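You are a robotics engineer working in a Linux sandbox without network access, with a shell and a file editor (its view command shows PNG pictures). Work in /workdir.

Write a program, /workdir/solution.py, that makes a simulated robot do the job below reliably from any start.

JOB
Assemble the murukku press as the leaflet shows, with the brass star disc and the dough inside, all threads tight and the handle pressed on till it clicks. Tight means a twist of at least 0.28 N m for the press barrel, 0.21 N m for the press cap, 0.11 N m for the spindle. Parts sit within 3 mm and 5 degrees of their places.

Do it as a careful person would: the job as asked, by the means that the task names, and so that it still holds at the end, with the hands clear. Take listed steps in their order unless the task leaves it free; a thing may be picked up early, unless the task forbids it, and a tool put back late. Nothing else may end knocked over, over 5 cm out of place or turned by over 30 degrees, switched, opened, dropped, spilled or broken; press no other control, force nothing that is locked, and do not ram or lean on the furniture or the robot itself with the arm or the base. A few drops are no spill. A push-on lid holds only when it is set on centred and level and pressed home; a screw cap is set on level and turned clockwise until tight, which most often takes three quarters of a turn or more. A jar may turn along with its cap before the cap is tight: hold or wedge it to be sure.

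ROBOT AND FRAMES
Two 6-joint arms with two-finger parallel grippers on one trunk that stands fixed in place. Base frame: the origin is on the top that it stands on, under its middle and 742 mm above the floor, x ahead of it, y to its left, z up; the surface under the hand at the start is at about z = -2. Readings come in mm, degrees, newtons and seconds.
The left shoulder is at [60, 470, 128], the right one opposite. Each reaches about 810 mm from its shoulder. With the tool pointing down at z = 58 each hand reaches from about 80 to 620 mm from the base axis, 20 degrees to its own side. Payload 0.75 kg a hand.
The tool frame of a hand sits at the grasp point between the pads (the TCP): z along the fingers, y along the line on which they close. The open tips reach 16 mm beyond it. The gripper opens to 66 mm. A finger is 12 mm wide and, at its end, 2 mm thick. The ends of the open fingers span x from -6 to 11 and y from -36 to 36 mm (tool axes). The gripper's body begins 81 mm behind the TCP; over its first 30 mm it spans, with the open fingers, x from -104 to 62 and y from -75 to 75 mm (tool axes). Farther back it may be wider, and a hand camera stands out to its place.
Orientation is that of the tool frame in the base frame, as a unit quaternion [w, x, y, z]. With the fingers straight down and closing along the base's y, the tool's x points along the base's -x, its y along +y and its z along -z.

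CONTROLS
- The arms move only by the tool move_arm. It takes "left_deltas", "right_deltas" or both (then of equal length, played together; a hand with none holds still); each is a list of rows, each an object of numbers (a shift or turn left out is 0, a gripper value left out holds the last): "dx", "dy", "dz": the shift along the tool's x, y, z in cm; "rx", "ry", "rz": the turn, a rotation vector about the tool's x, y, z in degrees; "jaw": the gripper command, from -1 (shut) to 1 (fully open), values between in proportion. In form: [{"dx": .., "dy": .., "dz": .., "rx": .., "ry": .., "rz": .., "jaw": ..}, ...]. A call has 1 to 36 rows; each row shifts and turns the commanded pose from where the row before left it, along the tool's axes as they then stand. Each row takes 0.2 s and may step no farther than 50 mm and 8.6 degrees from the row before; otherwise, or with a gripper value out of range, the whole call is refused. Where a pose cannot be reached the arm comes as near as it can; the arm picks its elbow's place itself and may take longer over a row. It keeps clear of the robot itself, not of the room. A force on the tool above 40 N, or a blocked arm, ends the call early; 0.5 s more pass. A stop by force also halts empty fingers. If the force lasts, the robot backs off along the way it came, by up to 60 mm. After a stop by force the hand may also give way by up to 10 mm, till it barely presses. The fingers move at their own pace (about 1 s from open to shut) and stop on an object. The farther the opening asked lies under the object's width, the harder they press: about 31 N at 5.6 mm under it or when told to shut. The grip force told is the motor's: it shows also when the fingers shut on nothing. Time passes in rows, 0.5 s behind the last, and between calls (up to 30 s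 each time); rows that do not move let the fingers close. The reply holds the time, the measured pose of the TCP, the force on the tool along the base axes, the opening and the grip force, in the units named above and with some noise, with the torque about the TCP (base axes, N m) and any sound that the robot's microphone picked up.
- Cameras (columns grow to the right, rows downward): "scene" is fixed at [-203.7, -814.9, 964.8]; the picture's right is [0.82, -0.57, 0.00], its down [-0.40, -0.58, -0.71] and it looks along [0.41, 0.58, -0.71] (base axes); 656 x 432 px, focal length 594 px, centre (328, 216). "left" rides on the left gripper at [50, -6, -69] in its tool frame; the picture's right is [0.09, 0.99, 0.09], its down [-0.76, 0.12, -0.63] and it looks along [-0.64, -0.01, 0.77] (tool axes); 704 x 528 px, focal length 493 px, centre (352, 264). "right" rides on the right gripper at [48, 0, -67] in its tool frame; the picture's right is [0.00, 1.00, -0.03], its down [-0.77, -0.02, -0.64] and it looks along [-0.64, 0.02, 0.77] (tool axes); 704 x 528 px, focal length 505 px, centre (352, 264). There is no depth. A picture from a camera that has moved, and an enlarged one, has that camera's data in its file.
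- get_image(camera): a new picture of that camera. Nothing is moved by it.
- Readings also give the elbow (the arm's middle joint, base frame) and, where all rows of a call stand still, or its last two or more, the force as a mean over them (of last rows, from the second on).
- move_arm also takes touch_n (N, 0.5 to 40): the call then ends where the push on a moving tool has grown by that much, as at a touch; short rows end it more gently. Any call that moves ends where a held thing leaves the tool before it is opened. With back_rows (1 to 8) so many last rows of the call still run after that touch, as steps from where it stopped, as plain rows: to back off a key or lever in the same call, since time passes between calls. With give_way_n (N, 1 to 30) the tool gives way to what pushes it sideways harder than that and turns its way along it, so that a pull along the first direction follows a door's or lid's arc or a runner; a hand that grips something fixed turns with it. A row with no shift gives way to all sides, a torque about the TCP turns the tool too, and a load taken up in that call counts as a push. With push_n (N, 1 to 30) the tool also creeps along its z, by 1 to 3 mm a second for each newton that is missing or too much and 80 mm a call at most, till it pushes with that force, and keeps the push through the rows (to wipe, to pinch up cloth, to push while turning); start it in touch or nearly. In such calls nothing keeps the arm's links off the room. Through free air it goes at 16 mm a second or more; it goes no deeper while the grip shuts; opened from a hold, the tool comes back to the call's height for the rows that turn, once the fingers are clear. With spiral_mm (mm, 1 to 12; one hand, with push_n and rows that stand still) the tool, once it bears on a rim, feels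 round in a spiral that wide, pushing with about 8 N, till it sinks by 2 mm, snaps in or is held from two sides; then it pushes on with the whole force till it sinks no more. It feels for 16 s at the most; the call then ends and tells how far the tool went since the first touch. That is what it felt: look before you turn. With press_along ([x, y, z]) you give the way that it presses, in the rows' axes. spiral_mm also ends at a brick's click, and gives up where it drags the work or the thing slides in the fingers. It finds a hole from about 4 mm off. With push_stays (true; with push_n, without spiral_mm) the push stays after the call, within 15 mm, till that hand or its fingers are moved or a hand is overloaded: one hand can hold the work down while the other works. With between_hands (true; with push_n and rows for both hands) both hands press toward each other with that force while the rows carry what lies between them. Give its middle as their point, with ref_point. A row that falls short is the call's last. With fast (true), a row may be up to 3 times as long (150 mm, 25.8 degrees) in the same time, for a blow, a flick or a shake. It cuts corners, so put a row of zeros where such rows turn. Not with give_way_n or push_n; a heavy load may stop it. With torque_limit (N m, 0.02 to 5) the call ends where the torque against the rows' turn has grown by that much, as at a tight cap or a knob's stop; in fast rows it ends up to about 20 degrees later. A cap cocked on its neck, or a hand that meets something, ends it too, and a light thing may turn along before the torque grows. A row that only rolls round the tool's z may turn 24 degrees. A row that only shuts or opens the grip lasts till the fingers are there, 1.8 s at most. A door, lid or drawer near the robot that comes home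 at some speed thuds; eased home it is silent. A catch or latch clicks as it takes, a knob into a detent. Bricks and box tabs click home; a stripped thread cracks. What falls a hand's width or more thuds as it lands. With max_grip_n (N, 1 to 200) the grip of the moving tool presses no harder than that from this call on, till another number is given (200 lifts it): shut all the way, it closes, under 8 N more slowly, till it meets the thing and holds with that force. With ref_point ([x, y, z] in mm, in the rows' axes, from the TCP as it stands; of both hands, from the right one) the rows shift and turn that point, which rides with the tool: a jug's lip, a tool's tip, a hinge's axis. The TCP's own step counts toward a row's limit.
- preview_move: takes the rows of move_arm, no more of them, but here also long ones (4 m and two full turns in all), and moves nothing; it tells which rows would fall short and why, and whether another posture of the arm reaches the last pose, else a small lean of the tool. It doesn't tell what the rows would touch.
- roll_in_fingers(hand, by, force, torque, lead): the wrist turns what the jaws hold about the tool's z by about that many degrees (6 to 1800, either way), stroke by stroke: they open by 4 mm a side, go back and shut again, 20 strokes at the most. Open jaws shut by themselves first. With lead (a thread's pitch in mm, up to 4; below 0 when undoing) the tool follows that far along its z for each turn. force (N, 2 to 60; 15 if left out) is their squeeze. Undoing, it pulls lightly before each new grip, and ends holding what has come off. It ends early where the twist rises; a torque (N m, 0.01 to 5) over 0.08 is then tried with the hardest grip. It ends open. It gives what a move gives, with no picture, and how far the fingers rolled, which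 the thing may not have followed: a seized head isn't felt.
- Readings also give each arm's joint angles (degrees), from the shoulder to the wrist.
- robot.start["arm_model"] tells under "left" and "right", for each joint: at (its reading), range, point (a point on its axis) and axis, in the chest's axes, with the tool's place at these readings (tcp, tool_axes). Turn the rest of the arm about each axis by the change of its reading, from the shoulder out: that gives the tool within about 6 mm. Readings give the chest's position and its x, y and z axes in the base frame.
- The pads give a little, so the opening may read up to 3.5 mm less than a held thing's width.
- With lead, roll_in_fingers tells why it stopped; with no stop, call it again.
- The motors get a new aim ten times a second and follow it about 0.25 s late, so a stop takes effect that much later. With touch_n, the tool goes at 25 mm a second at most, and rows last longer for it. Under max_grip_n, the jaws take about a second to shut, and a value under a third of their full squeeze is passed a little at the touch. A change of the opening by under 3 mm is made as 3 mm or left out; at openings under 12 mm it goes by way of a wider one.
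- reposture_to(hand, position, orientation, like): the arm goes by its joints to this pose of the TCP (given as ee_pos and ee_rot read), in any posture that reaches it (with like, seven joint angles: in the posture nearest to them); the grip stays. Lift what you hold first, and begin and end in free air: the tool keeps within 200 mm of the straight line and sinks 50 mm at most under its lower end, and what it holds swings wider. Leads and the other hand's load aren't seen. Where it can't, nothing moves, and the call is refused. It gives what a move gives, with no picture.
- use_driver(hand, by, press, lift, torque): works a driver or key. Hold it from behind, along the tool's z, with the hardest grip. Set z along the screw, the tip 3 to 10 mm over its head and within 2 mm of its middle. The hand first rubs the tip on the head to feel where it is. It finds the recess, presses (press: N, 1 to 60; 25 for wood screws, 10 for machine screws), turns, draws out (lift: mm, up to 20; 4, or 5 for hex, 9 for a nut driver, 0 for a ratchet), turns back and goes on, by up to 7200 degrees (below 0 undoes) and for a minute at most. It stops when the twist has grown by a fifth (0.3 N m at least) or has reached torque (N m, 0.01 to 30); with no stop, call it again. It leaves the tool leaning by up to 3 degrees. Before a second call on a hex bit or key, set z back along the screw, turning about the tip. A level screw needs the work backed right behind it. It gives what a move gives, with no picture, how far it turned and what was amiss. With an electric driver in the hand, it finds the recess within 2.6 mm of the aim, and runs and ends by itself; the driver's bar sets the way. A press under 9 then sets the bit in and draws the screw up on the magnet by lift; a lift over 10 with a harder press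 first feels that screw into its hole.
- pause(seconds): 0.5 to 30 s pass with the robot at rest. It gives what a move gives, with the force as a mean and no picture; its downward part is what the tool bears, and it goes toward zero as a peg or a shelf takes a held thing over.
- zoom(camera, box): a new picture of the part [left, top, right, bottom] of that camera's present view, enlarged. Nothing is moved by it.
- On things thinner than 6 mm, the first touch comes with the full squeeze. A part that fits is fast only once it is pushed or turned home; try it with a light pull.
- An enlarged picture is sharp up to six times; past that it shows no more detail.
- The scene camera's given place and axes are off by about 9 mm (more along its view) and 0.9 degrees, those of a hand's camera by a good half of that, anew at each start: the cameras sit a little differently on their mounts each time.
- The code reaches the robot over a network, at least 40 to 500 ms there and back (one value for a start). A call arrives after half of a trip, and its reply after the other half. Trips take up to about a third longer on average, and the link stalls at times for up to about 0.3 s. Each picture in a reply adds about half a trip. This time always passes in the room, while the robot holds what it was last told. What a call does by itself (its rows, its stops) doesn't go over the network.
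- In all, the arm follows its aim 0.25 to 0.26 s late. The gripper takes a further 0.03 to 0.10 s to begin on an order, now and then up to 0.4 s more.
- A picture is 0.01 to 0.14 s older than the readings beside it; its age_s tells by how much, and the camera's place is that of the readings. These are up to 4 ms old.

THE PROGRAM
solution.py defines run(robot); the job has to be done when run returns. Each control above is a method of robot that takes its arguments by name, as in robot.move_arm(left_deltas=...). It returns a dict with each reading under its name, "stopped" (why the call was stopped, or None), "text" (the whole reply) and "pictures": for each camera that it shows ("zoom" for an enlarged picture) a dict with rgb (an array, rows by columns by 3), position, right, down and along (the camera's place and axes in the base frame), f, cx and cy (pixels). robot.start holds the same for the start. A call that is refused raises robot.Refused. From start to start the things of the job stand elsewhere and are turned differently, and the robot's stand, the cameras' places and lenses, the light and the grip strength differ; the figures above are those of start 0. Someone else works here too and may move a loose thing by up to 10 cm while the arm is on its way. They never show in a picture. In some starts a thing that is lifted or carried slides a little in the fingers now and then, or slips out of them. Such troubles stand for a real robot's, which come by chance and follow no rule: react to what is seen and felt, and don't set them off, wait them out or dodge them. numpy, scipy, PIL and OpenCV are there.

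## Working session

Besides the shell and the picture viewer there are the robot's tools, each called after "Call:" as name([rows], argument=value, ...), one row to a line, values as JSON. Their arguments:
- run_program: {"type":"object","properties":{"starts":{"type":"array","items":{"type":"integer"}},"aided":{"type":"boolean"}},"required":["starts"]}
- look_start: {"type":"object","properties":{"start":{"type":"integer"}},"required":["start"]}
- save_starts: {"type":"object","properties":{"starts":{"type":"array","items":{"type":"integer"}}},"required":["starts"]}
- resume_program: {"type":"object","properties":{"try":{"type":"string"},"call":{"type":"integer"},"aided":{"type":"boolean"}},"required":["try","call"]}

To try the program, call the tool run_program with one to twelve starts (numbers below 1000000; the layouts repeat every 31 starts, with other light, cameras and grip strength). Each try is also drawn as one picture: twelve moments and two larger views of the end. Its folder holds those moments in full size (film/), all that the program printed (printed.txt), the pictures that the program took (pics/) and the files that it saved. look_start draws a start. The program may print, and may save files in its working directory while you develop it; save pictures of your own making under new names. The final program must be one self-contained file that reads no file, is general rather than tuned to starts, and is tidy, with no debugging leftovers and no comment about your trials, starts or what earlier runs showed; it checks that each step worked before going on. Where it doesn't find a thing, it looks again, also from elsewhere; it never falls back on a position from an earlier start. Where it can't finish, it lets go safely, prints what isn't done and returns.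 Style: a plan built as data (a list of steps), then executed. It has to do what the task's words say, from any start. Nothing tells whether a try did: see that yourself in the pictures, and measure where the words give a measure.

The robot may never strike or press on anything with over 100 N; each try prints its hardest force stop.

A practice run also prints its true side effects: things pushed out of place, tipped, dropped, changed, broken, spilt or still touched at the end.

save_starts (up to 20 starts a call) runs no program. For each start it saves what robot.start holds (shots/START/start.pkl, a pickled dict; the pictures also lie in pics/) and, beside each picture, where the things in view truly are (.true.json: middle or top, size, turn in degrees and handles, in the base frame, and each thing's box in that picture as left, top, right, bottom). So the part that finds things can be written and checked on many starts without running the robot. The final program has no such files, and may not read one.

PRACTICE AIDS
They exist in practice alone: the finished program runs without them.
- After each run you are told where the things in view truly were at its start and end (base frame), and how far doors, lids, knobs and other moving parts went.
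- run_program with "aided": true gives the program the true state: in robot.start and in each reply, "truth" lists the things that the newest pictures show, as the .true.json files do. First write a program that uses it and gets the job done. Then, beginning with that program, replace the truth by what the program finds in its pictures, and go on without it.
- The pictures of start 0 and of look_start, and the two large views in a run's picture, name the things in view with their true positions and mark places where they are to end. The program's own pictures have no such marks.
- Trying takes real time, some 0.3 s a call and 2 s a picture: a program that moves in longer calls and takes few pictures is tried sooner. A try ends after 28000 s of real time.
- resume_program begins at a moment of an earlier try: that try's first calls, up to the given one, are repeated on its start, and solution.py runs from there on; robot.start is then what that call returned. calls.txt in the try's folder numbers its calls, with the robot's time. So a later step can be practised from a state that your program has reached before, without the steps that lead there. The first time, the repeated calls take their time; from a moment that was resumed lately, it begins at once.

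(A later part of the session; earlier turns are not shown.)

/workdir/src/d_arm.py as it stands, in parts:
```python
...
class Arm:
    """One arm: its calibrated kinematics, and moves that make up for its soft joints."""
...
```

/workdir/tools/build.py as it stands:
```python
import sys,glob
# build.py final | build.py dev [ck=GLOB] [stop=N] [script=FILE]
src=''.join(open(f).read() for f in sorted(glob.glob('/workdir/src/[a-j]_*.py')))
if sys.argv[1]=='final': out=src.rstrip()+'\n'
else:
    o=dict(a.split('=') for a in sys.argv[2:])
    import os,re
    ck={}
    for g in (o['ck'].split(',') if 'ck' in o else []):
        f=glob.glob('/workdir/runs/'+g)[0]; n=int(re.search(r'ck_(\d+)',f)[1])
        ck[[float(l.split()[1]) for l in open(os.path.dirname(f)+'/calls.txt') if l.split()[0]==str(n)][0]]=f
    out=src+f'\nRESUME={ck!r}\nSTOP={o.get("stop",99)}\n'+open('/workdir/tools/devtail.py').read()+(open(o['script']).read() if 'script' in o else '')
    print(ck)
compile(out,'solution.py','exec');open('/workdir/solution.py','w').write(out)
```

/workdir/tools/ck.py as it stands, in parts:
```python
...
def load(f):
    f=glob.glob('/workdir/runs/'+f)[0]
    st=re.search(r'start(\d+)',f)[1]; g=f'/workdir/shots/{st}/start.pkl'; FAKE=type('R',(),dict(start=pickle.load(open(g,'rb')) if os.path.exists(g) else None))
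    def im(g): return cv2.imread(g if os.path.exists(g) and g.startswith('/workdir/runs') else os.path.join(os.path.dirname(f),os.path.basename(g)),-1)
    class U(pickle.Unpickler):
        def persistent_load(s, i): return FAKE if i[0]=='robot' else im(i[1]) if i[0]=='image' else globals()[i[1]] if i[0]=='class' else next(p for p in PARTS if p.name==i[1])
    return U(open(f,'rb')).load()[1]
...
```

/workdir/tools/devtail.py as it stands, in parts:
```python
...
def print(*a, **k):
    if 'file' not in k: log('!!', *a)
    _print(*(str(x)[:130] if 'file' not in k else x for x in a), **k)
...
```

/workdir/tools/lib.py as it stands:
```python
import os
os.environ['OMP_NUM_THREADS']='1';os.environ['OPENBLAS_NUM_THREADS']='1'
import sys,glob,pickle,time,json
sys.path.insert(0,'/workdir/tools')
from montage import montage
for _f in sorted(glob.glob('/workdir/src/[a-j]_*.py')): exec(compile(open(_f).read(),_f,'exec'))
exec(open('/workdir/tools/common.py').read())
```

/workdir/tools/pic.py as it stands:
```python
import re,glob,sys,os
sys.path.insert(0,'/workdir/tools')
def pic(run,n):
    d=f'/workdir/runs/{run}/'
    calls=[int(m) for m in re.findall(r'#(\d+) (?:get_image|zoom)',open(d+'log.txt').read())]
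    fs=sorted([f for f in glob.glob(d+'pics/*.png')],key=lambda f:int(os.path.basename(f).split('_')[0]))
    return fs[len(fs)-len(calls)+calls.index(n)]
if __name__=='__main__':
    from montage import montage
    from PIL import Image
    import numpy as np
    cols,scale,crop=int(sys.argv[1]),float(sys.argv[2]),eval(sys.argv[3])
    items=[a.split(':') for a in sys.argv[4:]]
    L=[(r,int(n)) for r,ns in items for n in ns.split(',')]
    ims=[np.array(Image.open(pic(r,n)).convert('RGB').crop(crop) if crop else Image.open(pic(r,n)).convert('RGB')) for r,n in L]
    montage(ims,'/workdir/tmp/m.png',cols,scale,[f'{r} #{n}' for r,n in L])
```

Call:
save_starts(starts=[1040,1041,1042,1043,1044,1045,1046,1047,1048,1049,1050,1051,1052,1053,1054,1055,1056,1057,1058,1059])

```text
shots/1040: start.pkl, pics/000_scene.true.json, pics/000_right.true.json, pics/000_left.true.json
shots/1041: start.pkl, pics/000_scene.true.json, pics/000_right.true.json, pics/000_left.true.json
shots/1042: start.pkl, pics/000_scene.true.json, pics/000_right.true.json, pics/000_left.true.json
shots/1043: start.pkl, pics/000_scene.true.json, pics/000_right.true.json, pics/000_left.true.json
shots/1044: start.pkl, pics/000_scene.true.json, pics/000_right.true.json, pics/000_left.true.json
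shots/1045: start.pkl, pics/000_scene.true.json, pics/000_right.true.json, pics/000_left.true.json
shots/1046: start.pkl, pics/000_scene.true.json, pics/000_right.true.json, pics/000_left.true.json
shots/1047: start.pkl, pics/000_scene.true.json, pics/000_right.true.json, pics/000_left.true.json
shots/1048: start.pkl, pics/000_scene.true.json, pics/000_right.true.json, pics/000_left.true.json
shots/1049: start.pkl, pics/000_scene.true.json, pics/000_right.true.json, pics/000_left.true.json
shots/1050: start.pkl, pics/000_scene.true.json, pics/000_right.true.json, pics/000_left.true.json
shots/1051: start.pkl, pics/000_scene.true.json, pics/000_right.true.json, pics/000_left.true.json
shots/1052: start.pkl, pics/000_scene.true.json, pics/000_right.true.json, pics/000_left.true.json
shots/1053: start.pkl, pics/000_scene.true.json, pics/000_right.true.json, pics/000_left.true.json
shots/1054: start.pkl, pics/000_scene.true.json, pics/000_right.true.json, pics/000_left.true.json
shots/1055: start.pkl, pics/000_scene.true.json, pics/000_right.true.json, pics/000_left.true.json
shots/1056: start.pkl, pics/000_scene.true.json, pics/000_right.true.json, pics/000_left.true.json
shots/1057: start.pkl, pics/000_scene.true.json, pics/000_right.true.json, pics/000_left.true.json
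shots/1058: start.pkl, pics/000_scene.true.json, pics/000_right.true.json, pics/000_left.true.json
shots/1059: start.pkl, pics/000_scene.true.json, pics/000_right.true.json, pics/000_left.true.json
```

Call:
save_starts(starts=[1060,1061,1062,1063,1064,1065,1066,1067,1068,1069,1070,1071,1072,1073,1074,1075,1076,1077,1078,1079])

```text
shots/1060: start.pkl, pics/000_scene.true.json, pics/000_right.true.json, pics/000_left.true.json
shots/1061: start.pkl, pics/000_scene.true.json, pics/000_right.true.json, pics/000_left.true.json
shots/1062: start.pkl, pics/000_scene.true.json, pics/000_right.true.json, pics/000_left.true.json
shots/1063: start.pkl, pics/000_scene.true.json, pics/000_right.true.json, pics/000_left.true.json
shots/1064: start.pkl, pics/000_scene.true.json, pics/000_right.true.json, pics/000_left.true.json
shots/1065: start.pkl, pics/000_scene.true.json, pics/000_right.true.json, pics/000_left.true.json
shots/1066: start.pkl, pics/000_scene.true.json, pics/000_right.true.json, pics/000_left.true.json
shots/1067: start.pkl, pics/000_scene.true.json, pics/000_right.true.json, pics/000_left.true.json
shots/1068: start.pkl, pics/000_scene.true.json, pics/000_right.true.json, pics/000_left.true.json
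shots/1069: start.pkl, pics/000_scene.true.json, pics/000_right.true.json, pics/000_left.true.json
shots/1070: start.pkl, pics/000_scene.true.json, pics/000_right.true.json, pics/000_left.true.json
shots/1071: start.pkl, pics/000_scene.true.json, pics/000_right.true.json, pics/000_left.true.json
shots/1072: start.pkl, pics/000_scene.true.json, pics/000_right.true.json, pics/000_left.true.json
shots/1073: start.pkl, pics/000_scene.true.json, pics/000_right.true.json, pics/000_left.true.json
shots/1074: start.pkl, pics/000_scene.true.json, pics/000_right.true.json, pics/000_left.true.json
shots/1075: start.pkl, pics/000_scene.true.json, pics/000_right.true.json, pics/000_left.true.json
shots/1076: start.pkl, pics/000_scene.true.json, pics/000_right.true.json, pics/000_left.true.json
shots/1077: start.pkl, pics/000_scene.true.json, pics/000_right.true.json, pics/000_left.true.json
shots/1078: start.pkl, pics/000_scene.true.json, pics/000_right.true.json, pics/000_left.true.json
shots/1079: start.pkl, pics/000_scene.true.json, pics/000_right.true.json, pics/000_left.true.json
```

Call:
save_starts(starts=[1080,1081,1082,1083,1084,1085,1086,1087,1088,1089,1090,1091,1092,1093,1094,1095,1096,1097,1098,1099])

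```text
shots/1080: start.pkl, pics/000_scene.true.json, pics/000_right.true.json, pics/000_left.true.json
shots/1081: start.pkl, pics/000_scene.true.json, pics/000_right.true.json, pics/000_left.true.json
shots/1082: start.pkl, pics/000_scene.true.json, pics/000_right.true.json, pics/000_left.true.json
shots/1083: start.pkl, pics/000_scene.true.json, pics/000_right.true.json, pics/000_left.true.json
shots/1084: start.pkl, pics/000_scene.true.json, pics/000_right.true.json, pics/000_left.true.json
shots/1085: start.pkl, pics/000_scene.true.json, pics/000_right.true.json, pics/000_left.true.json
shots/1086: start.pkl, pics/000_scene.true.json, pics/000_right.true.json, pics/000_left.true.json
shots/1087: start.pkl, pics/000_scene.true.json, pics/000_right.true.json, pics/000_left.true.json
shots/1088: start.pkl, pics/000_scene.true.json, pics/000_right.true.json, pics/000_left.true.json
shots/1089: start.pkl, pics/000_scene.true.json, pics/000_right.true.json, pics/000_left.true.json
shots/1090: start.pkl, pics/000_scene.true.json, pics/000_right.true.json, pics/000_left.true.json
shots/1091: start.pkl, pics/000_scene.true.json, pics/000_right.true.json, pics/000_left.true.json
shots/1092: start.pkl, pics/000_scene.true.json, pics/000_right.true.json, pics/000_left.true.json
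shots/1093: start.pkl, pics/000_scene.true.json, pics/000_right.true.json, pics/000_left.true.json
shots/1094: start.pkl, pics/000_scene.true.json, pics/000_right.true.json, pics/000_left.true.json
shots/1095: start.pkl, pics/000_scene.true.json, pics/000_right.true.json, pics/000_left.true.json
shots/1096: start.pkl, pics/000_scene.true.json, pics/000_right.true.json, pics/000_left.true.json
shots/1097: start.pkl, pics/000_scene.true.json, pics/000_right.true.json, pics/000_left.true.json
shots/1098: start.pkl, pics/000_scene.true.json, pics/000_right.true.json, pics/000_left.true.json
shots/1099: start.pkl, pics/000_scene.true.json, pics/000_right.true.json, pics/000_left.true.json
```

Call:
save_starts(starts=[1100,1101,1102,1103,1104,1105,1106,1107,1108,1109,1110,1111,1112,1113,1114,1115,1116,1117,1118,1119])

```text
shots/1100: start.pkl, pics/000_scene.true.json, pics/000_right.true.json, pics/000_left.true.json
shots/1101: start.pkl, pics/000_scene.true.json, pics/000_right.true.json, pics/000_left.true.json
shots/1102: start.pkl, pics/000_scene.true.json, pics/000_right.true.json, pics/000_left.true.json
shots/1103: start.pkl, pics/000_scene.true.json, pics/000_right.true.json, pics/000_left.true.json
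shots/1104: start.pkl, pics/000_scene.true.json, pics/000_right.true.json, pics/000_left.true.json
shots/1105: start.pkl, pics/000_scene.true.json, pics/000_right.true.json, pics/000_left.true.json
shots/1106: start.pkl, pics/000_scene.true.json, pics/000_right.true.json, pics/000_left.true.json
shots/1107: start.pkl, pics/000_scene.true.json, pics/000_right.true.json, pics/000_left.true.json
shots/1108: start.pkl, pics/000_scene.true.json, pics/000_right.true.json, pics/000_left.true.json
shots/1109: start.pkl, pics/000_scene.true.json, pics/000_right.true.json, pics/000_left.true.json
shots/1110: start.pkl, pics/000_scene.true.json, pics/000_right.true.json, pics/000_left.true.json
shots/1111: start.pkl, pics/000_scene.true.json, pics/000_right.true.json, pics/000_left.true.json
shots/1112: start.pkl, pics/000_scene.true.json, pics/000_right.true.json, pics/000_left.true.json
shots/1113: start.pkl, pics/000_scene.true.json, pics/000_right.true.json, pics/000_left.true.json
shots/1114: start.pkl, pics/000_scene.true.json, pics/000_right.true.json, pics/000_left.true.json
shots/1115: start.pkl, pics/000_scene.true.json, pics/000_right.true.json, pics/000_left.true.json
shots/1116: start.pkl, pics/000_scene.true.json, pics/000_right.true.json, pics/000_left.true.json
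shots/1117: start.pkl, pics/000_scene.true.json, pics/000_right.true.json, pics/000_left.true.json
shots/1118: start.pkl, pics/000_scene.true.json, pics/000_right.true.json, pics/000_left.true.json
shots/1119: start.pkl, pics/000_scene.true.json, pics/000_right.true.json, pics/000_left.true.json
```

```bash
cd /workdir && cat > tools/extremes.py <<'E'
exec(open('/workdir/tools/ck.py').read())
rows=[]
for st in range(1000,1120):
    R=type('R',(),dict(start=pickle.load(open(f'/workdir/shots/{st}/start.pkl','rb'))))
    for s in('left','right'):
        a=Arm(R,s); p=a.first_picture
        g=p.rgb.astype(np.float32).mean(2)
        def gr(x): return np.percentile(np.hypot(cv2.Sobel(x,5,1,0),cv2.Sobel(x,5,0,1)),99.7)
        sharp=gr(cv2.GaussianBlur(g,(0,0),.6))/gr(cv2.GaussianBlur(g,(0,0),2.5))
        rows.append((st,s,a.grey[0]/a.grey[2],a.grey[1]/np.sqrt(a.grey[0]*a.grey[2]),a.grey.mean(),np.median(g[p.blocked==0]),p.noise/np.median(g[p.blocked==0])*100,sharp,p.f,*a.mount[:3,3]))
for k,name in enumerate(['R/B','green','finger','table','noise','sharp','f','mx','my','mz'],2):
    o=sorted(rows,key=lambda r:r[k])
    print(name,'med %.2f'%o[len(o)//2][k],'low',[(r[0],r[1][0],round(float(r[k]),2)) for r in o[:4]],'high',[(r[0],r[1][0],round(float(r[k]),2)) for r in o[-4:]])
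E
python tools/extremes.py; df -h /workdir | tail -1
```

```text
R/B med 1.07 low [(1058, 'l', 0.81), (1119, 'l', 0.81), (1102, 'l', 0.82), (1066, 'r', 0.82)] high [(1115, 'l', 1.42), (1074, 'l', 1.43), (1023, 'r', 1.48), (1110, 'r', 1.54)]
green med 1.03 low [(1115, 'l', 0.91), (1066, 'l', 0.92), (1089, 'r', 0.94), (1015, 'r', 0.94)] high [(1060, 'l', 1.12), (1014, 'r', 1.12), (1119, 'l', 1.12), (1057, 'l', 1.17)]
finger med 19.62 low [(1078, 'l', 10.49), (1109, 'l', 10.8), (1099, 'l', 11.86), (1038, 'l', 12.02)] high [(1096, 'r', 29.7), (1027, 'l', 30.49), (1039, 'r', 32.74), (1025, 'l', 34.98)]
table med 69.67 low [(1109, 'l', 49.67), (1078, 'l', 51.0), (1035, 'l', 55.0), (1083, 'r', 55.0)] high [(1025, 'l', 105.67), (1044, 'r', 106.0), (1013, 'r', 109.33), (1027, 'l', 111.0)]
noise med 0.79 low [(1075, 'r', 0.38), (1013, 'r', 0.39), (1044, 'r', 0.41), (1036, 'l', 0.41)] high [(1043, 'l', 1.55), (1058, 'r', 1.57), (1049, 'l', 1.58), (1109, 'l', 1.74)]
sharp med 2.65 low [(1000, 'r', 1.72), (1052, 'l', 1.99), (1083, 'l', 2.01), (1055, 'l', 2.02)] high [(1119, 'r', 3.23), (1019, 'r', 3.25), (1048, 'r', 3.3), (1023, 'r', 3.41)]
f med 488.90 low [(1006, 'r', 432.5), (1076, 'r', 432.5), (1015, 'l', 433.5), (1075, 'r', 433.7)] high [(1041, 'l', 546.4), (1082, 'l', 547.2), (1030, 'l', 548.3), (1103, 'r', 548.3)]
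mx med 50.16 low [(1054, 'r', 42.21), (1043, 'r', 42.52), (1041, 'r', 42.64), (1088, 'r', 43.31)] high [(1081, 'l', 56.28), (1003, 'l', 56.93), (1077, 'l', 57.0), (1018, 'l', 57.86)]
my med 1.04 low [(1058, 'l', -9.99), (1040, 'l', -9.09), (1036, 'l', -9.08), (1032, 'l', -8.94)] high [(1091, 'r', 10.05), (1077, 'r', 10.15), (1042, 'r', 10.23), (1059, 'r', 10.55)]
mz med -66.94 low [(1061, 'r', -70.49), (1076, 'r', -70.38), (1059, 'r', -70.25), (1046, 'r', -70.23)] high [(1050, 'l', -63.8), (1104, 'r', -63.77), (1048, 'r', -63.65), (1032, 'l', -63.01)]
/dev/vda        252G   13G   70G  15% /
```

```bash
cd /workdir && python tools/build.py dev
```

```text
{}
```

Call:
run_program(starts=[170,1110,1023,1115,1066,1058,1057,1109,1083,1000,1013,1043], aided=true)

```text
start 170: the program ran to its end; ended at 1007 s after 611 calls; force stops 0; side effects: none; picture: runs/109_start170/film.png
truly, at the start (base frame, mm): press tripod middle [353.0, -91.0, 28.0], turned 41.0 degrees; star disc middle [271.0, 166.0, 5.0], turned -69.0 degrees; dough roll middle [356.0, 295.0, 23.0], turned 139.0 degrees; piston middle [248.0, -306.0, 7.0], turned -13.0 degrees; press barrel middle [381.0, 208.0, 36.0], turned -159.0 degrees; press cap middle [382.0, -337.0, 8.0], turned 164.0 degrees; spindle middle [370.0, -404.0, 42.0], turned -76.0 degrees; wooden handle middle [294.0, -395.0, 4.0], turned -84.0 degrees; disc tray middle [326.0, 227.0, -3.0], turned -79.0 degrees; noodle disc middle [251.0, 267.0, 5.0], turned -79.0 degrees; spindle tray middle [326.0, -363.0, 8.0], turned -102.0 degrees; murukku press leaflet middle [587.0, -66.0, 124.0], turned -89.0 degrees
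truly, at the end (base frame, mm): press tripod middle [173.0, -57.0, 28.0], turned 1.0 degrees; dough roll middle [174.0, -75.0, 84.0], turned 92.0 degrees; press barrel middle [173.0, -74.0, 97.0], turned 69.0 degrees; press cap middle [173.0, -74.0, 143.0], turned -87.0 degrees; spindle middle [173.0, -74.0, 180.0], turned -36.0 degrees; wooden handle middle [173.0, -74.0, 223.0], turned -105.0 degrees; noodle disc middle [252.0, 269.0, 5.0], turned -80.0 degrees; spindle tray middle [326.0, -363.0, 8.0], turned -102.0 degrees; disc tray middle [327.0, 228.0, -3.0], turned -80.0 degrees; napkin middle [303.0, -629.0, 14.0], its own corners [[304.0, -610.0, -8.0], [294.0, -729.0, 0.0], [331.0, -744.0, -8.0], [378.0, -511.0, -8.0]], 30% lying open; murukku press leaflet middle [587.0, -66.0, 124.0], turned -89.0 degrees
stand the tripod within reach: stopped in row 8 (right hand): the held thing left the tool; the commanded pose is now the measured
ok 611 calls; real 1683 s

start 1110: the program ran to its end; ended at 1025 s after 565 calls; force stops 0; side effects: none; picture: runs/109_start1110/film.png
truly, at the start (base frame, mm): press tripod middle [327.0, -80.0, 31.0], turned -118.0 degrees; star disc middle [196.0, 195.0, 7.0], turned -119.0 degrees; dough roll middle [298.0, 304.0, 25.0], turned -24.0 degrees; piston middle [230.0, -290.0, 8.0], turned 143.0 degrees; press barrel middle [333.0, 202.0, 39.0], turned -7.0 degrees; press cap middle [376.0, -298.0, 10.0], turned -157.0 degrees; spindle middle [365.0, -402.0, 45.0], turned -21.0 degrees; wooden handle middle [240.0, -387.0, 5.0], turned 178.0 degrees; disc tray middle [260.0, 245.0, -1.0], turned -83.0 degrees; noodle disc middle [187.0, 284.0, 7.0], turned -83.0 degrees; murukku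 press leaflet middle [558.0, 3.0, 125.0], turned -85.0 degrees; spindle tray middle [303.0, -326.0, 9.0], turned -94.0 degrees
truly, at the end (base frame, mm): press tripod middle [176.0, -93.0, 31.0], turned -123.0 degrees; dough roll middle [162.0, -83.0, 89.0], turned -66.0 degrees; press barrel middle [161.0, -83.0, 102.0], turned 19.0 degrees; press cap middle [161.0, -83.0, 151.0], turned -60.0 degrees; spindle middle [161.0, -83.0, 189.0], turned 49.0 degrees; wooden handle middle [161.0, -83.0, 234.0], turned -104.0 degrees; spindle tray middle [303.0, -326.0, 9.0], turned -94.0 degrees; noodle disc middle [187.0, 284.0, 7.0], turned -83.0 degrees; disc tray middle [260.0, 245.0, -1.0], turned -83.0 degrees; napkin middle [312.0, -590.0, 16.0], its own corners [[311.0, -571.0, -7.0], [309.0, -691.0, 1.0], [347.0, -704.0, -7.0], [379.0, -468.0, -7.0]], 30% lying open; murukku press leaflet middle [558.0, 3.0, 125.0], turned -85.0 degrees
ok 565 calls; real 1675 s

start 1023: the program ran to its end; ended at 1957 s after 892 calls; force stops 0; side effects: none; picture: runs/109_start1023/film.png
truly, at the start (base frame, mm): press tripod middle [327.0, -34.0, 33.0], turned -82.0 degrees; star disc middle [309.0, 179.0, 12.0], turned -117.0 degrees; dough roll middle [423.0, 260.0, 29.0], turned 95.0 degrees; piston middle [220.0, -301.0, 13.0], turned 76.0 degrees; press barrel middle [435.0, 182.0, 41.0], turned 63.0 degrees; press cap middle [393.0, -322.0, 14.0], turned 6.0 degrees; spindle middle [354.0, -408.0, 47.0], turned 29.0 degrees; wooden handle middle [257.0, -385.0, 10.0], turned 164.0 degrees; disc tray middle [380.0, 222.0, 4.0], turned -97.0 degrees; noodle disc middle [316.0, 280.0, 12.0], turned -97.0 degrees; spindle tray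 middle [303.0, -367.0, 13.0], turned -97.0 degrees; murukku press leaflet middle [626.0, -109.0, 130.0], turned -94.0 degrees
truly, at the end (base frame, mm): press tripod middle [178.0, -92.0, 33.0], turned -165.0 degrees; dough roll middle [175.0, -75.0, 88.0], turned 34.0 degrees; press barrel middle [174.0, -76.0, 101.0], turned 178.0 degrees; press cap middle [174.0, -76.0, 146.0], turned -105.0 degrees; spindle middle [174.0, -76.0, 182.0], turned 171.0 degrees; wooden handle middle [174.0, -76.0, 224.0], turned -106.0 degrees; noodle disc middle [317.0, 281.0, 12.0], turned -97.0 degrees; spindle tray middle [303.0, -367.0, 13.0], turned -97.0 degrees; disc tray middle [381.0, 222.0, 4.0], turned -97.0 degrees; napkin middle [293.0, -615.0, 21.0], its own corners [[296.0, -596.0, -2.0], [274.0, -713.0, 6.0], [309.0, -733.0, -2.0], [380.0, -505.0, -2.0]], 30% lying open; murukku press leaflet middle [626.0, -109.0, 130.0], turned -94.0 degrees
lay the star disc into the ring: the press has been moved
lay the star disc into the ring: stopped in row 5 (left hand): the held thing left the tool; the commanded pose is now the measure
lay the star disc into the ring: the press has been moved
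lay the star disc into the ring: stopped in row 15 (right hand): the held thing left the tool; the commanded pose is now the measu
set the spindle into the cap: the spindle does not sit right
ok 892 calls; real 2783 s

start 1115: the program ran to its end; ended at 971 s after 595 calls; force stops 0; side effects: none; picture: runs/109_start1115/film.png
truly, at the start (base frame, mm): press tripod middle [305.0, -49.0, 40.0], turned 28.0 degrees; star disc middle [172.0, 153.0, 13.0], turned 104.0 degrees; dough roll middle [313.0, 256.0, 34.0], turned 109.0 degrees; piston middle [207.0, -270.0, 16.0], turned 137.0 degrees; press barrel middle [324.0, 155.0, 48.0], turned 176.0 degrees; press cap middle [365.0, -252.0, 18.0], turned -164.0 degrees; spindle middle [403.0, -367.0, 55.0], turned -121.0 degrees; wooden handle middle [263.0, -390.0, 13.0], turned 155.0 degrees; murukku press leaflet middle [552.0, -13.0, 132.0], turned -80.0 degrees; disc tray middle [233.0, 211.0, 5.0], turned -81.0 degrees; spindle tray middle [316.0, -320.0, 17.0], turned -82.0 degrees; noodle disc middle [153.0, 248.0, 13.0], turned -81.0 degrees
truly, at the end (base frame, mm): press tripod middle [149.0, -66.0, 40.0], turned -7.0 degrees; dough roll middle [150.0, -86.0, 103.0], turned 70.0 degrees; press barrel middle [147.0, -84.0, 117.0], turned -15.0 degrees; press cap middle [147.0, -84.0, 169.0], turned 20.0 degrees; spindle middle [147.0, -84.0, 210.0], turned 44.0 degrees; wooden handle middle [147.0, -84.0, 259.0], turned -102.0 degrees; spindle tray middle [315.0, -321.0, 17.0], turned -82.0 degrees; disc tray middle [233.0, 211.0, 5.0], turned -81.0 degrees; noodle disc middle [153.0, 248.0, 13.0], turned -81.0 degrees; napkin middle [353.0, -624.0, 22.0], its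 own corners [[350.0, -605.0, 0.0], [358.0, -724.0, 7.0], [396.0, -734.0, 0.0], [410.0, -497.0, 0.0]], 30% lying open; murukku press leaflet middle [552.0, -13.0, 132.0], turned -80.0 degrees
ok 595 calls; real 1611 s

start 1066: the program ran to its end; ended at 1235 s after 593 calls; force stops 0; side effects: none; picture: runs/109_start1066/film.png
truly, at the start (base frame, mm): press tripod middle [406.0, 44.0, 36.0], turned -127.0 degrees; star disc middle [313.0, 280.0, 9.0], turned 77.0 degrees; dough roll middle [421.0, 394.0, 30.0], turned 55.0 degrees; piston middle [232.0, -154.0, 12.0], turned -141.0 degrees; press barrel middle [451.0, 279.0, 45.0], turned -77.0 degrees; press cap middle [389.0, -188.0, 14.0], turned 20.0 degrees; spindle middle [317.0, -328.0, 52.0], turned 53.0 degrees; wooden handle middle [225.0, -264.0, 9.0], turned 170.0 degrees; spindle tray middle [284.0, -228.0, 13.0], turned -114.0 degrees; noodle disc middle [305.0, 376.0, 9.0], turned -87.0 degrees; disc tray middle [376.0, 329.0, 1.0], turned -87.0 degrees; murukku press leaflet middle [618.0, 8.0, 128.0], turned -96.0 degrees
truly, at the end (base frame, mm): press tripod middle [137.0, -100.0, 36.0], turned 174.0 degrees; dough roll middle [140.0, -81.0, 100.0], turned -8.0 degrees; press barrel middle [139.0, -81.0, 115.0], turned -31.0 degrees; press cap middle [139.0, -81.0, 168.0], turned 171.0 degrees; spindle middle [139.0, -81.0, 210.0], turned -74.0 degrees; wooden handle middle [139.0, -81.0, 259.0], turned -103.0 degrees; noodle disc middle [305.0, 376.0, 9.0], turned -87.0 degrees; spindle tray middle [284.0, -228.0, 13.0], turned -114.0 degrees; disc tray middle [376.0, 329.0, 1.0], turned -87.0 degrees; napkin middle [256.0, -523.0, 18.0], its own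 corners [[260.0, -505.0, -5.0], [233.0, -621.0, 3.0], [268.0, -642.0, -5.0], [347.0, -417.0, -5.0]], 30% lying open
ok 593 calls; real 1866 s

start 1058: the program ran to its end; ended at 1172 s after 637 calls; force stops 1, the hardest at 40 N; side effects: none; picture: runs/109_start1058/film.png
truly, at the start (base frame, mm): press tripod middle [414.0, 16.0, 39.0], turned 159.0 degrees; star disc middle [295.0, 317.0, 10.0], turned -117.0 degrees; dough roll middle [438.0, 355.0, 32.0], turned -128.0 degrees; piston middle [220.0, -182.0, 15.0], turned -51.0 degrees; press barrel middle [425.0, 256.0, 47.0], turned -96.0 degrees; press cap middle [406.0, -185.0, 16.0], turned -42.0 degrees; spindle middle [368.0, -309.0, 54.0], turned -69.0 degrees; wooden handle middle [255.0, -295.0, 11.0], turned 153.0 degrees; spindle tray middle [321.0, -241.0, 16.0], turned -96.0 degrees; disc tray middle [379.0, 348.0, 3.0], turned -107.0 degrees; noodle disc middle [328.0, 418.0, 10.0], turned -107.0 degrees; murukku press leaflet middle [633.0, 139.0, 130.0], turned -94.0 degrees
truly, at the end (base frame, mm): press tripod middle [129.0, -99.0, 39.0], turned 137.0 degrees; dough roll middle [144.0, -84.0, 102.0], turned 168.0 degrees; press barrel middle [142.0, -85.0, 116.0], turned -176.0 degrees; press cap middle [142.0, -85.0, 169.0], turned -18.0 degrees; spindle middle [142.0, -85.0, 210.0], turned -110.0 degrees; wooden handle middle [142.0, -85.0, 260.0], turned -102.0 degrees; spindle tray middle [321.0, -243.0, 16.0], turned -96.0 degrees; noodle disc middle [328.0, 418.0, 10.0], turned -107.0 degrees; disc tray middle [379.0, 348.0, 3.0], turned -107.0 degrees; napkin middle [294.0, -513.0, 20.0], its own corners [[296.0, -494.0, -2.0], [276.0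, -612.0, 6.0], [311.0, -630.0, -2.0], [378.0, -402.0, -2.0]], 30% lying open; murukku press leaflet middle [633.0, 139.0, 130.0], turned -94.0 degrees
stand the tripod within reach: stopped in row 9 (left hand): the force on the tool passed its limit at 40 N (the readings are from
ok 637 calls; real 1824 s

start 1057: the program ran to its end; ended at 1016 s after 602 calls; force stops 0; side effects: none; picture: runs/109_start1057/film.png
truly, at the start (base frame, mm): press tripod middle [298.0, 23.0, 36.0], turned 18.0 degrees; star disc middle [253.0, 236.0, 12.0], turned 86.0 degrees; dough roll middle [394.0, 338.0, 31.0], turned -29.0 degrees; piston middle [261.0, -207.0, 14.0], turned 161.0 degrees; press barrel middle [388.0, 225.0, 44.0], turned -60.0 degrees; press cap middle [396.0, -216.0, 16.0], turned -165.0 degrees; spindle middle [376.0, -309.0, 50.0], turned -6.0 degrees; wooden handle middle [265.0, -310.0, 11.0], turned -174.0 degrees; disc tray middle [323.0, 282.0, 5.0], turned -98.0 degrees; noodle disc middle [264.0, 344.0, 12.0], turned -98.0 degrees; spindle tray middle [337.0, -253.0, 15.0], turned -94.0 degrees; murukku press leaflet middle [627.0, 47.0, 132.0], turned -87.0 degrees
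truly, at the end (base frame, mm): press tripod middle [160.0, -64.0, 36.0], turned 29.0 degrees; dough roll middle [171.0, -81.0, 92.0], turned -80.0 degrees; piston middle [168.0, -79.0, 131.0], turned -178.0 degrees; press barrel middle [168.0, -79.0, 106.0], turned 50.0 degrees; press cap middle [168.0, -79.0, 153.0], turned 103.0 degrees; spindle middle [168.0, -79.0, 190.0], turned -29.0 degrees; wooden handle middle [168.0, -79.0, 234.0], turned -105.0 degrees; noodle disc middle [264.0, 344.0, 12.0], turned -98.0 degrees; disc tray middle [323.0, 282.0, 5.0], turned -98.0 degrees; spindle tray middle [337.0, -252.0, 15.0], turned -94.0 degrees; napkin middle [356.0, -536.0, 22.0], its own corners [[356.0, -517.0, -1.0], [349.0, -636.0, 7.0], [386.0, -650.0, -1.0], [428.0, -416.0, -1.0]], 30% lying open
ok 602 calls; real 1655 s

start 1109: the program ran to its end; ended at 1010 s after 577 calls; force stops 0; side effects: none; picture: runs/109_start1109/film.png
truly, at the start (base frame, mm): press tripod middle [361.0, -44.0, 29.0], turned -178.0 degrees; star disc middle [317.0, 146.0, 4.0], turned -94.0 degrees; dough roll middle [440.0, 276.0, 24.0], turned -44.0 degrees; piston middle [251.0, -286.0, 7.0], turned 31.0 degrees; press barrel middle [444.0, 189.0, 38.0], turned 0.0 degrees; press cap middle [416.0, -289.0, 8.0], turned 27.0 degrees; spindle middle [391.0, -403.0, 44.0], turned 27.0 degrees; wooden handle middle [276.0, -365.0, 4.0], turned 165.0 degrees; noodle disc middle [294.0, 243.0, 4.0], turned -77.0 degrees; disc tray middle [373.0, 213.0, -3.0], turned -77.0 degrees; spindle tray middle [333.0, -321.0, 8.0], turned -95.0 degrees; murukku press leaflet middle [626.0, -70.0, 123.0], turned -96.0 degrees
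truly, at the end (base frame, mm): press tripod middle [174.0, -84.0, 29.0], turned -110.0 degrees; dough roll middle [157.0, -77.0, 89.0], turned -5.0 degrees; press barrel middle [157.0, -77.0, 103.0], turned -147.0 degrees; press cap middle [157.0, -77.0, 153.0], turned 4.0 degrees; spindle middle [157.0, -77.0, 192.0], turned -56.0 degrees; wooden handle middle [157.0, -77.0, 238.0], turned -104.0 degrees; spindle tray middle [333.0, -322.0, 8.0], turned -95.0 degrees; noodle disc middle [294.0, 243.0, 4.0], turned -77.0 degrees; disc tray middle [373.0, 213.0, -3.0], turned -77.0 degrees; napkin middle [267.0, -620.0, 13.0], its own corners [[270.0, -602.0, -9.0], [244.0, -718.0, -1.0], [279.0, -739.0, -9.0], [356.0, -514.0, -9.0]], 30% lying open; murukku press leaflet middle [626.0, -70.0, 123.0], turned -96.0 degrees
put the dough into the barrel: the dough has been moved
ok 577 calls; real 1661 s

start 1083: the program ran to its end; ended at 975 s after 597 calls; force stops 0; side effects: none; picture: runs/109_start1083/film.png
truly, at the start (base frame, mm): press tripod middle [309.0, -99.0, 38.0], turned 154.0 degrees; star disc middle [299.0, 147.0, 9.0], turned 55.0 degrees; dough roll middle [432.0, 253.0, 31.0], turned 145.0 degrees; piston middle [213.0, -340.0, 14.0], turned -101.0 degrees; press barrel middle [434.0, 123.0, 46.0], turned 147.0 degrees; press cap middle [370.0, -290.0, 15.0], turned -39.0 degrees; spindle middle [432.0, -384.0, 53.0], turned 113.0 degrees; wooden handle middle [296.0, -410.0, 10.0], turned -170.0 degrees; disc tray middle [365.0, 196.0, 2.0], turned -94.0 degrees; noodle disc middle [303.0, 250.0, 9.0], turned -94.0 degrees; spindle tray middle [323.0, -362.0, 15.0], turned -76.0 degrees; murukku press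 leaflet middle [616.0, -141.0, 129.0], turned -89.0 degrees
truly, at the end (base frame, mm): press tripod middle [127.0, -89.0, 38.0], turned 114.0 degrees; dough roll middle [144.0, -83.0, 100.0], turned 84.0 degrees; press barrel middle [144.0, -81.0, 115.0], turned -174.0 degrees; press cap middle [144.0, -81.0, 167.0], turned 79.0 degrees; spindle middle [144.0, -81.0, 209.0], turned 112.0 degrees; wooden handle middle [144.0, -81.0, 258.0], turned -103.0 degrees; spindle tray middle [323.0, -362.0, 15.0], turned -76.0 degrees; noodle disc middle [303.0, 250.0, 9.0], turned -94.0 degrees; disc tray middle [365.0, 196.0, 2.0], turned -94.0 degrees; napkin middle [313.0, -673.0, 19.0], its own corners [[314.0, -654.0, -3.0], [299.0, -773.0, 5.0], [335.0, -790.0, -3.0], [392.0, -559.0, -3.0]], 30% lying open; murukku press leaflet middle [616.0, -141.0, 129.0], turned -89.0 degrees
ok 597 calls; real 1633 s

start 1000: the program ran to its end; ended at 1204 s after 686 calls; force stops 0; side effects: none; picture: runs/109_start1000/film.png
truly, at the start (base frame, mm): press tripod middle [334.0, 96.0, 30.0], turned 104.0 degrees; star disc middle [353.0, 327.0, 5.0], turned 85.0 degrees; dough roll middle [470.0, 410.0, 24.0], turned -126.0 degrees; piston middle [213.0, -194.0, 8.0], turned -56.0 degrees; press barrel middle [471.0, 342.0, 37.0], turned 137.0 degrees; press cap middle [374.0, -242.0, 9.0], turned 13.0 degrees; spindle middle [350.0, -328.0, 44.0], turned -20.0 degrees; wooden handle middle [233.0, -275.0, 5.0], turned -166.0 degrees; napkin middle [250.0, -510.0, 15.0], its own corners [[253.0, -492.0, -7.0], [226.0, -608.0, 1.0], [260.0, -629.0, -7.0], [341.0, -405.0, -7.0]], 30% lying open; spindle tray middle [292.0, -259.0,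 9.0], turned -104.0 degrees; noodle disc middle [351.0, 418.0, 5.0], turned -89.0 degrees; disc tray middle [418.0, 372.0, -2.0], turned -89.0 degrees; murukku press leaflet middle [615.0, 18.0, 125.0], turned -97.0 degrees
truly, at the end (base frame, mm): press tripod middle [169.0, -63.0, 30.0], turned -13.0 degrees; dough roll middle [163.0, -81.0, 87.0], turned 163.0 degrees; press barrel middle [165.0, -80.0, 100.0], turned 144.0 degrees; press cap middle [165.0, -80.0, 148.0], turned 179.0 degrees; spindle middle [165.0, -80.0, 186.0], turned 44.0 degrees; wooden handle middle [165.0, -80.0, 230.0], turned -105.0 degrees; spindle tray middle [291.0, -264.0, 9.0], turned -102.0 degrees; noodle disc middle [351.0, 418.0, 5.0], turned -89.0 degrees; disc tray middle [418.0, 372.0, -2.0], turned -89.0 degrees; napkin middle [250.0, -510.0, 15.0], its own corners [[253.0, -492.0, -7.0], [226.0, -608.0, 1.0], [260.0, -629.0, -7.0], [341.0, -405.0, -7.0]], 30% lying open
stand the tripod within reach: the tripod has been moved
screw the barrel tight: the barrel no longer stands between the fingers
set the cap on the barrel: the cap does not find its place on the barrel
set the cap on the barrel: the cap does not find its place on the barrel
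ok 686 calls; real 1893 s

start 1013: the program ran to its end; ended at 685 s after 343 calls; force stops 5, the hardest at 40 N; side effects: none; picture: runs/109_start1013/film.png
truly, at the start (base frame, mm): press tripod middle [193.0, -42.0, 33.0], turned -177.0 degrees; star disc middle [139.0, 171.0, 5.0], turned 108.0 degrees; dough roll middle [265.0, 300.0, 26.0], turned -147.0 degrees; piston middle [220.0, -190.0, 8.0], turned -148.0 degrees; press barrel middle [286.0, 201.0, 41.0], turned -132.0 degrees; press cap middle [364.0, -174.0, 10.0], turned -73.0 degrees; spindle middle [375.0, -285.0, 48.0], turned 98.0 degrees; wooden handle middle [251.0, -320.0, 5.0], turned 167.0 degrees; murukku press leaflet middle [516.0, 30.0, 124.0], turned -80.0 degrees; spindle tray middle [285.0, -242.0, 9.0], turned -79.0 degrees; disc tray middle [201.0, 236.0, -3.0], turned -81.0 degrees; noodle disc middle [120.0, 275.0, 5.0], turned -81.0 degrees
truly, at the end (base frame, mm): press tripod middle [191.0, -13.0, 33.0], turned -123.0 degrees; star disc middle [175.0, -2.0, 64.0], turned 94.0 degrees; dough roll middle [265.0, 300.0, 26.0], turned -147.0 degrees; piston middle [220.0, -190.0, 8.0], turned -148.0 degrees; press barrel middle [219.0, 57.0, 41.0], turned -143.0 degrees; press cap middle [364.0, -174.0, 10.0], turned -73.0 degrees; spindle middle [375.0, -285.0, 48.0], turned 98.0 degrees; wooden handle middle [251.0, -320.0, 5.0], turned 167.0 degrees; spindle tray middle [285.0, -242.0, 9.0], turned -79.0 degrees; disc tray middle [201.0, 236.0, -3.0], turned -81.0 degrees; noodle disc middle [120.0, 275.0, 5.0], turned -81.0 degrees; napkin middle [319.0, -528.0, 14.0], its own corners [[317.0, -509.0, -8.0], [326.0, -628.0, -1.0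], [364.0, -637.0, -8.0], [374.0, -400.0, -8.0]], 30% lying open; murukku press leaflet middle [516.0, 30.0, 124.0], turned -80.0 degrees
set the barrel into the ring: the barrel does not find its place on the tripod
set the barrel into the ring: stopped in row 2 (left hand): the force on the tool passed its limit at 40 N (the readings are from 
set the barrel into the ring: stopped in row 5 (left hand): the force on the tool passed its limit at 40 N (the readings are from 
set the barrel into the ring: stopped in row 5 (left hand): the force on the tool passed its limit at 40 N (the readings are from 
set the barrel into the ring: stopped in row 6 (left hand): the force on the tool passed its limit at 40 N (the readings are from 
set the barrel into the ring: stopped in row 6 (left hand): the force on the tool passed its limit at 40 N (the readings are from 
set the barrel into the ring: the tripod is not to be seen
set the barrel into the ring: the tripod is not to be seen
Not done: set the barrel into the ring

start 1043: the program ran to its end; ended at 2004 s after 716 calls; force stops 0; side effects: none; picture: runs/109_start1043/film.png
truly, at the start (base frame, mm): press tripod middle [369.0, -39.0, 40.0], turned -173.0 degrees; star disc middle [200.0, 182.0, 12.0], turned 109.0 degrees; dough roll middle [347.0, 267.0, 33.0], turned 6.0 degrees; piston middle [210.0, -281.0, 15.0], turned -173.0 degrees; press barrel middle [345.0, 200.0, 48.0], turned -9.0 degrees; press cap middle [371.0, -246.0, 17.0], turned -65.0 degrees; spindle middle [389.0, -354.0, 55.0], turned 156.0 degrees; wooden handle middle [253.0, -386.0, 12.0], turned 179.0 degrees; disc tray middle [268.0, 235.0, 4.0], turned -84.0 degrees; noodle disc middle [189.0, 274.0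, 12.0], turned -84.0 degrees; murukku press leaflet middle [560.0, -99.0, 131.0], turned -87.0 degrees; spindle tray middle [300.0, -309.0, 16.0], turned -81.0 degrees
truly, at the end (base frame, mm): press tripod middle [164.0, -98.0, 40.0], turned -122.0 degrees; dough roll middle [148.0, -88.0, 103.0], turned -44.0 degrees; piston middle [148.0, -88.0, 148.0], turned -149.0 degrees; press barrel middle [148.0, -88.0, 118.0], turned 26.0 degrees; press cap middle [196.0, -222.0, 22.0], turned 51.0 degrees; spindle middle [390.0, -355.0, 55.0], turned 156.0 degrees; wooden handle middle [254.0, -386.0, 12.0], turned 179.0 degrees; spindle tray middle [300.0, -310.0, 16.0], turned -80.0 degrees; noodle disc middle [189.0, 274.0, 12.0], turned -84.0 degrees; disc tray middle [268.0, 235.0, 4.0], turned -84.0 degrees; napkin middle [279.0, -629.0, 21.0], its own corners [[280.0, -610.0, -1.0], [269.0, -729.0, 6.0], [306.0, -744.0, -1.0], [355.0, -512.0, -1.0]], 30% lying open; murukku press leaflet middle [560.0, -99.0, 131.0], turned -87.0 degrees
stand the tripod within reach: stopped in row 5 (right hand): the held thing left the tool; the commanded pose is now the measured
lay the piston on the dough: stopped in row 7 (right hand): the held thing left the tool; the commanded pose is now the measured o
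set the cap on the barrel: stopped in row 13 (right hand): the held thing left the tool; the commanded pose is now the measured on
set the cap on the barrel: the cap is not to be seen
set the cap on the barrel: the cap is not to be seen
set the cap on the barrel: the cap is not to be seen
set the cap on the barrel: the cap is not to be seen
set the cap on the barrel: the cap is not to be seen
set the cap on the barrel: the cap is not to be seen
set the cap on the barrel: the cap is not to be seen
Not done: set the cap on the barrel
```

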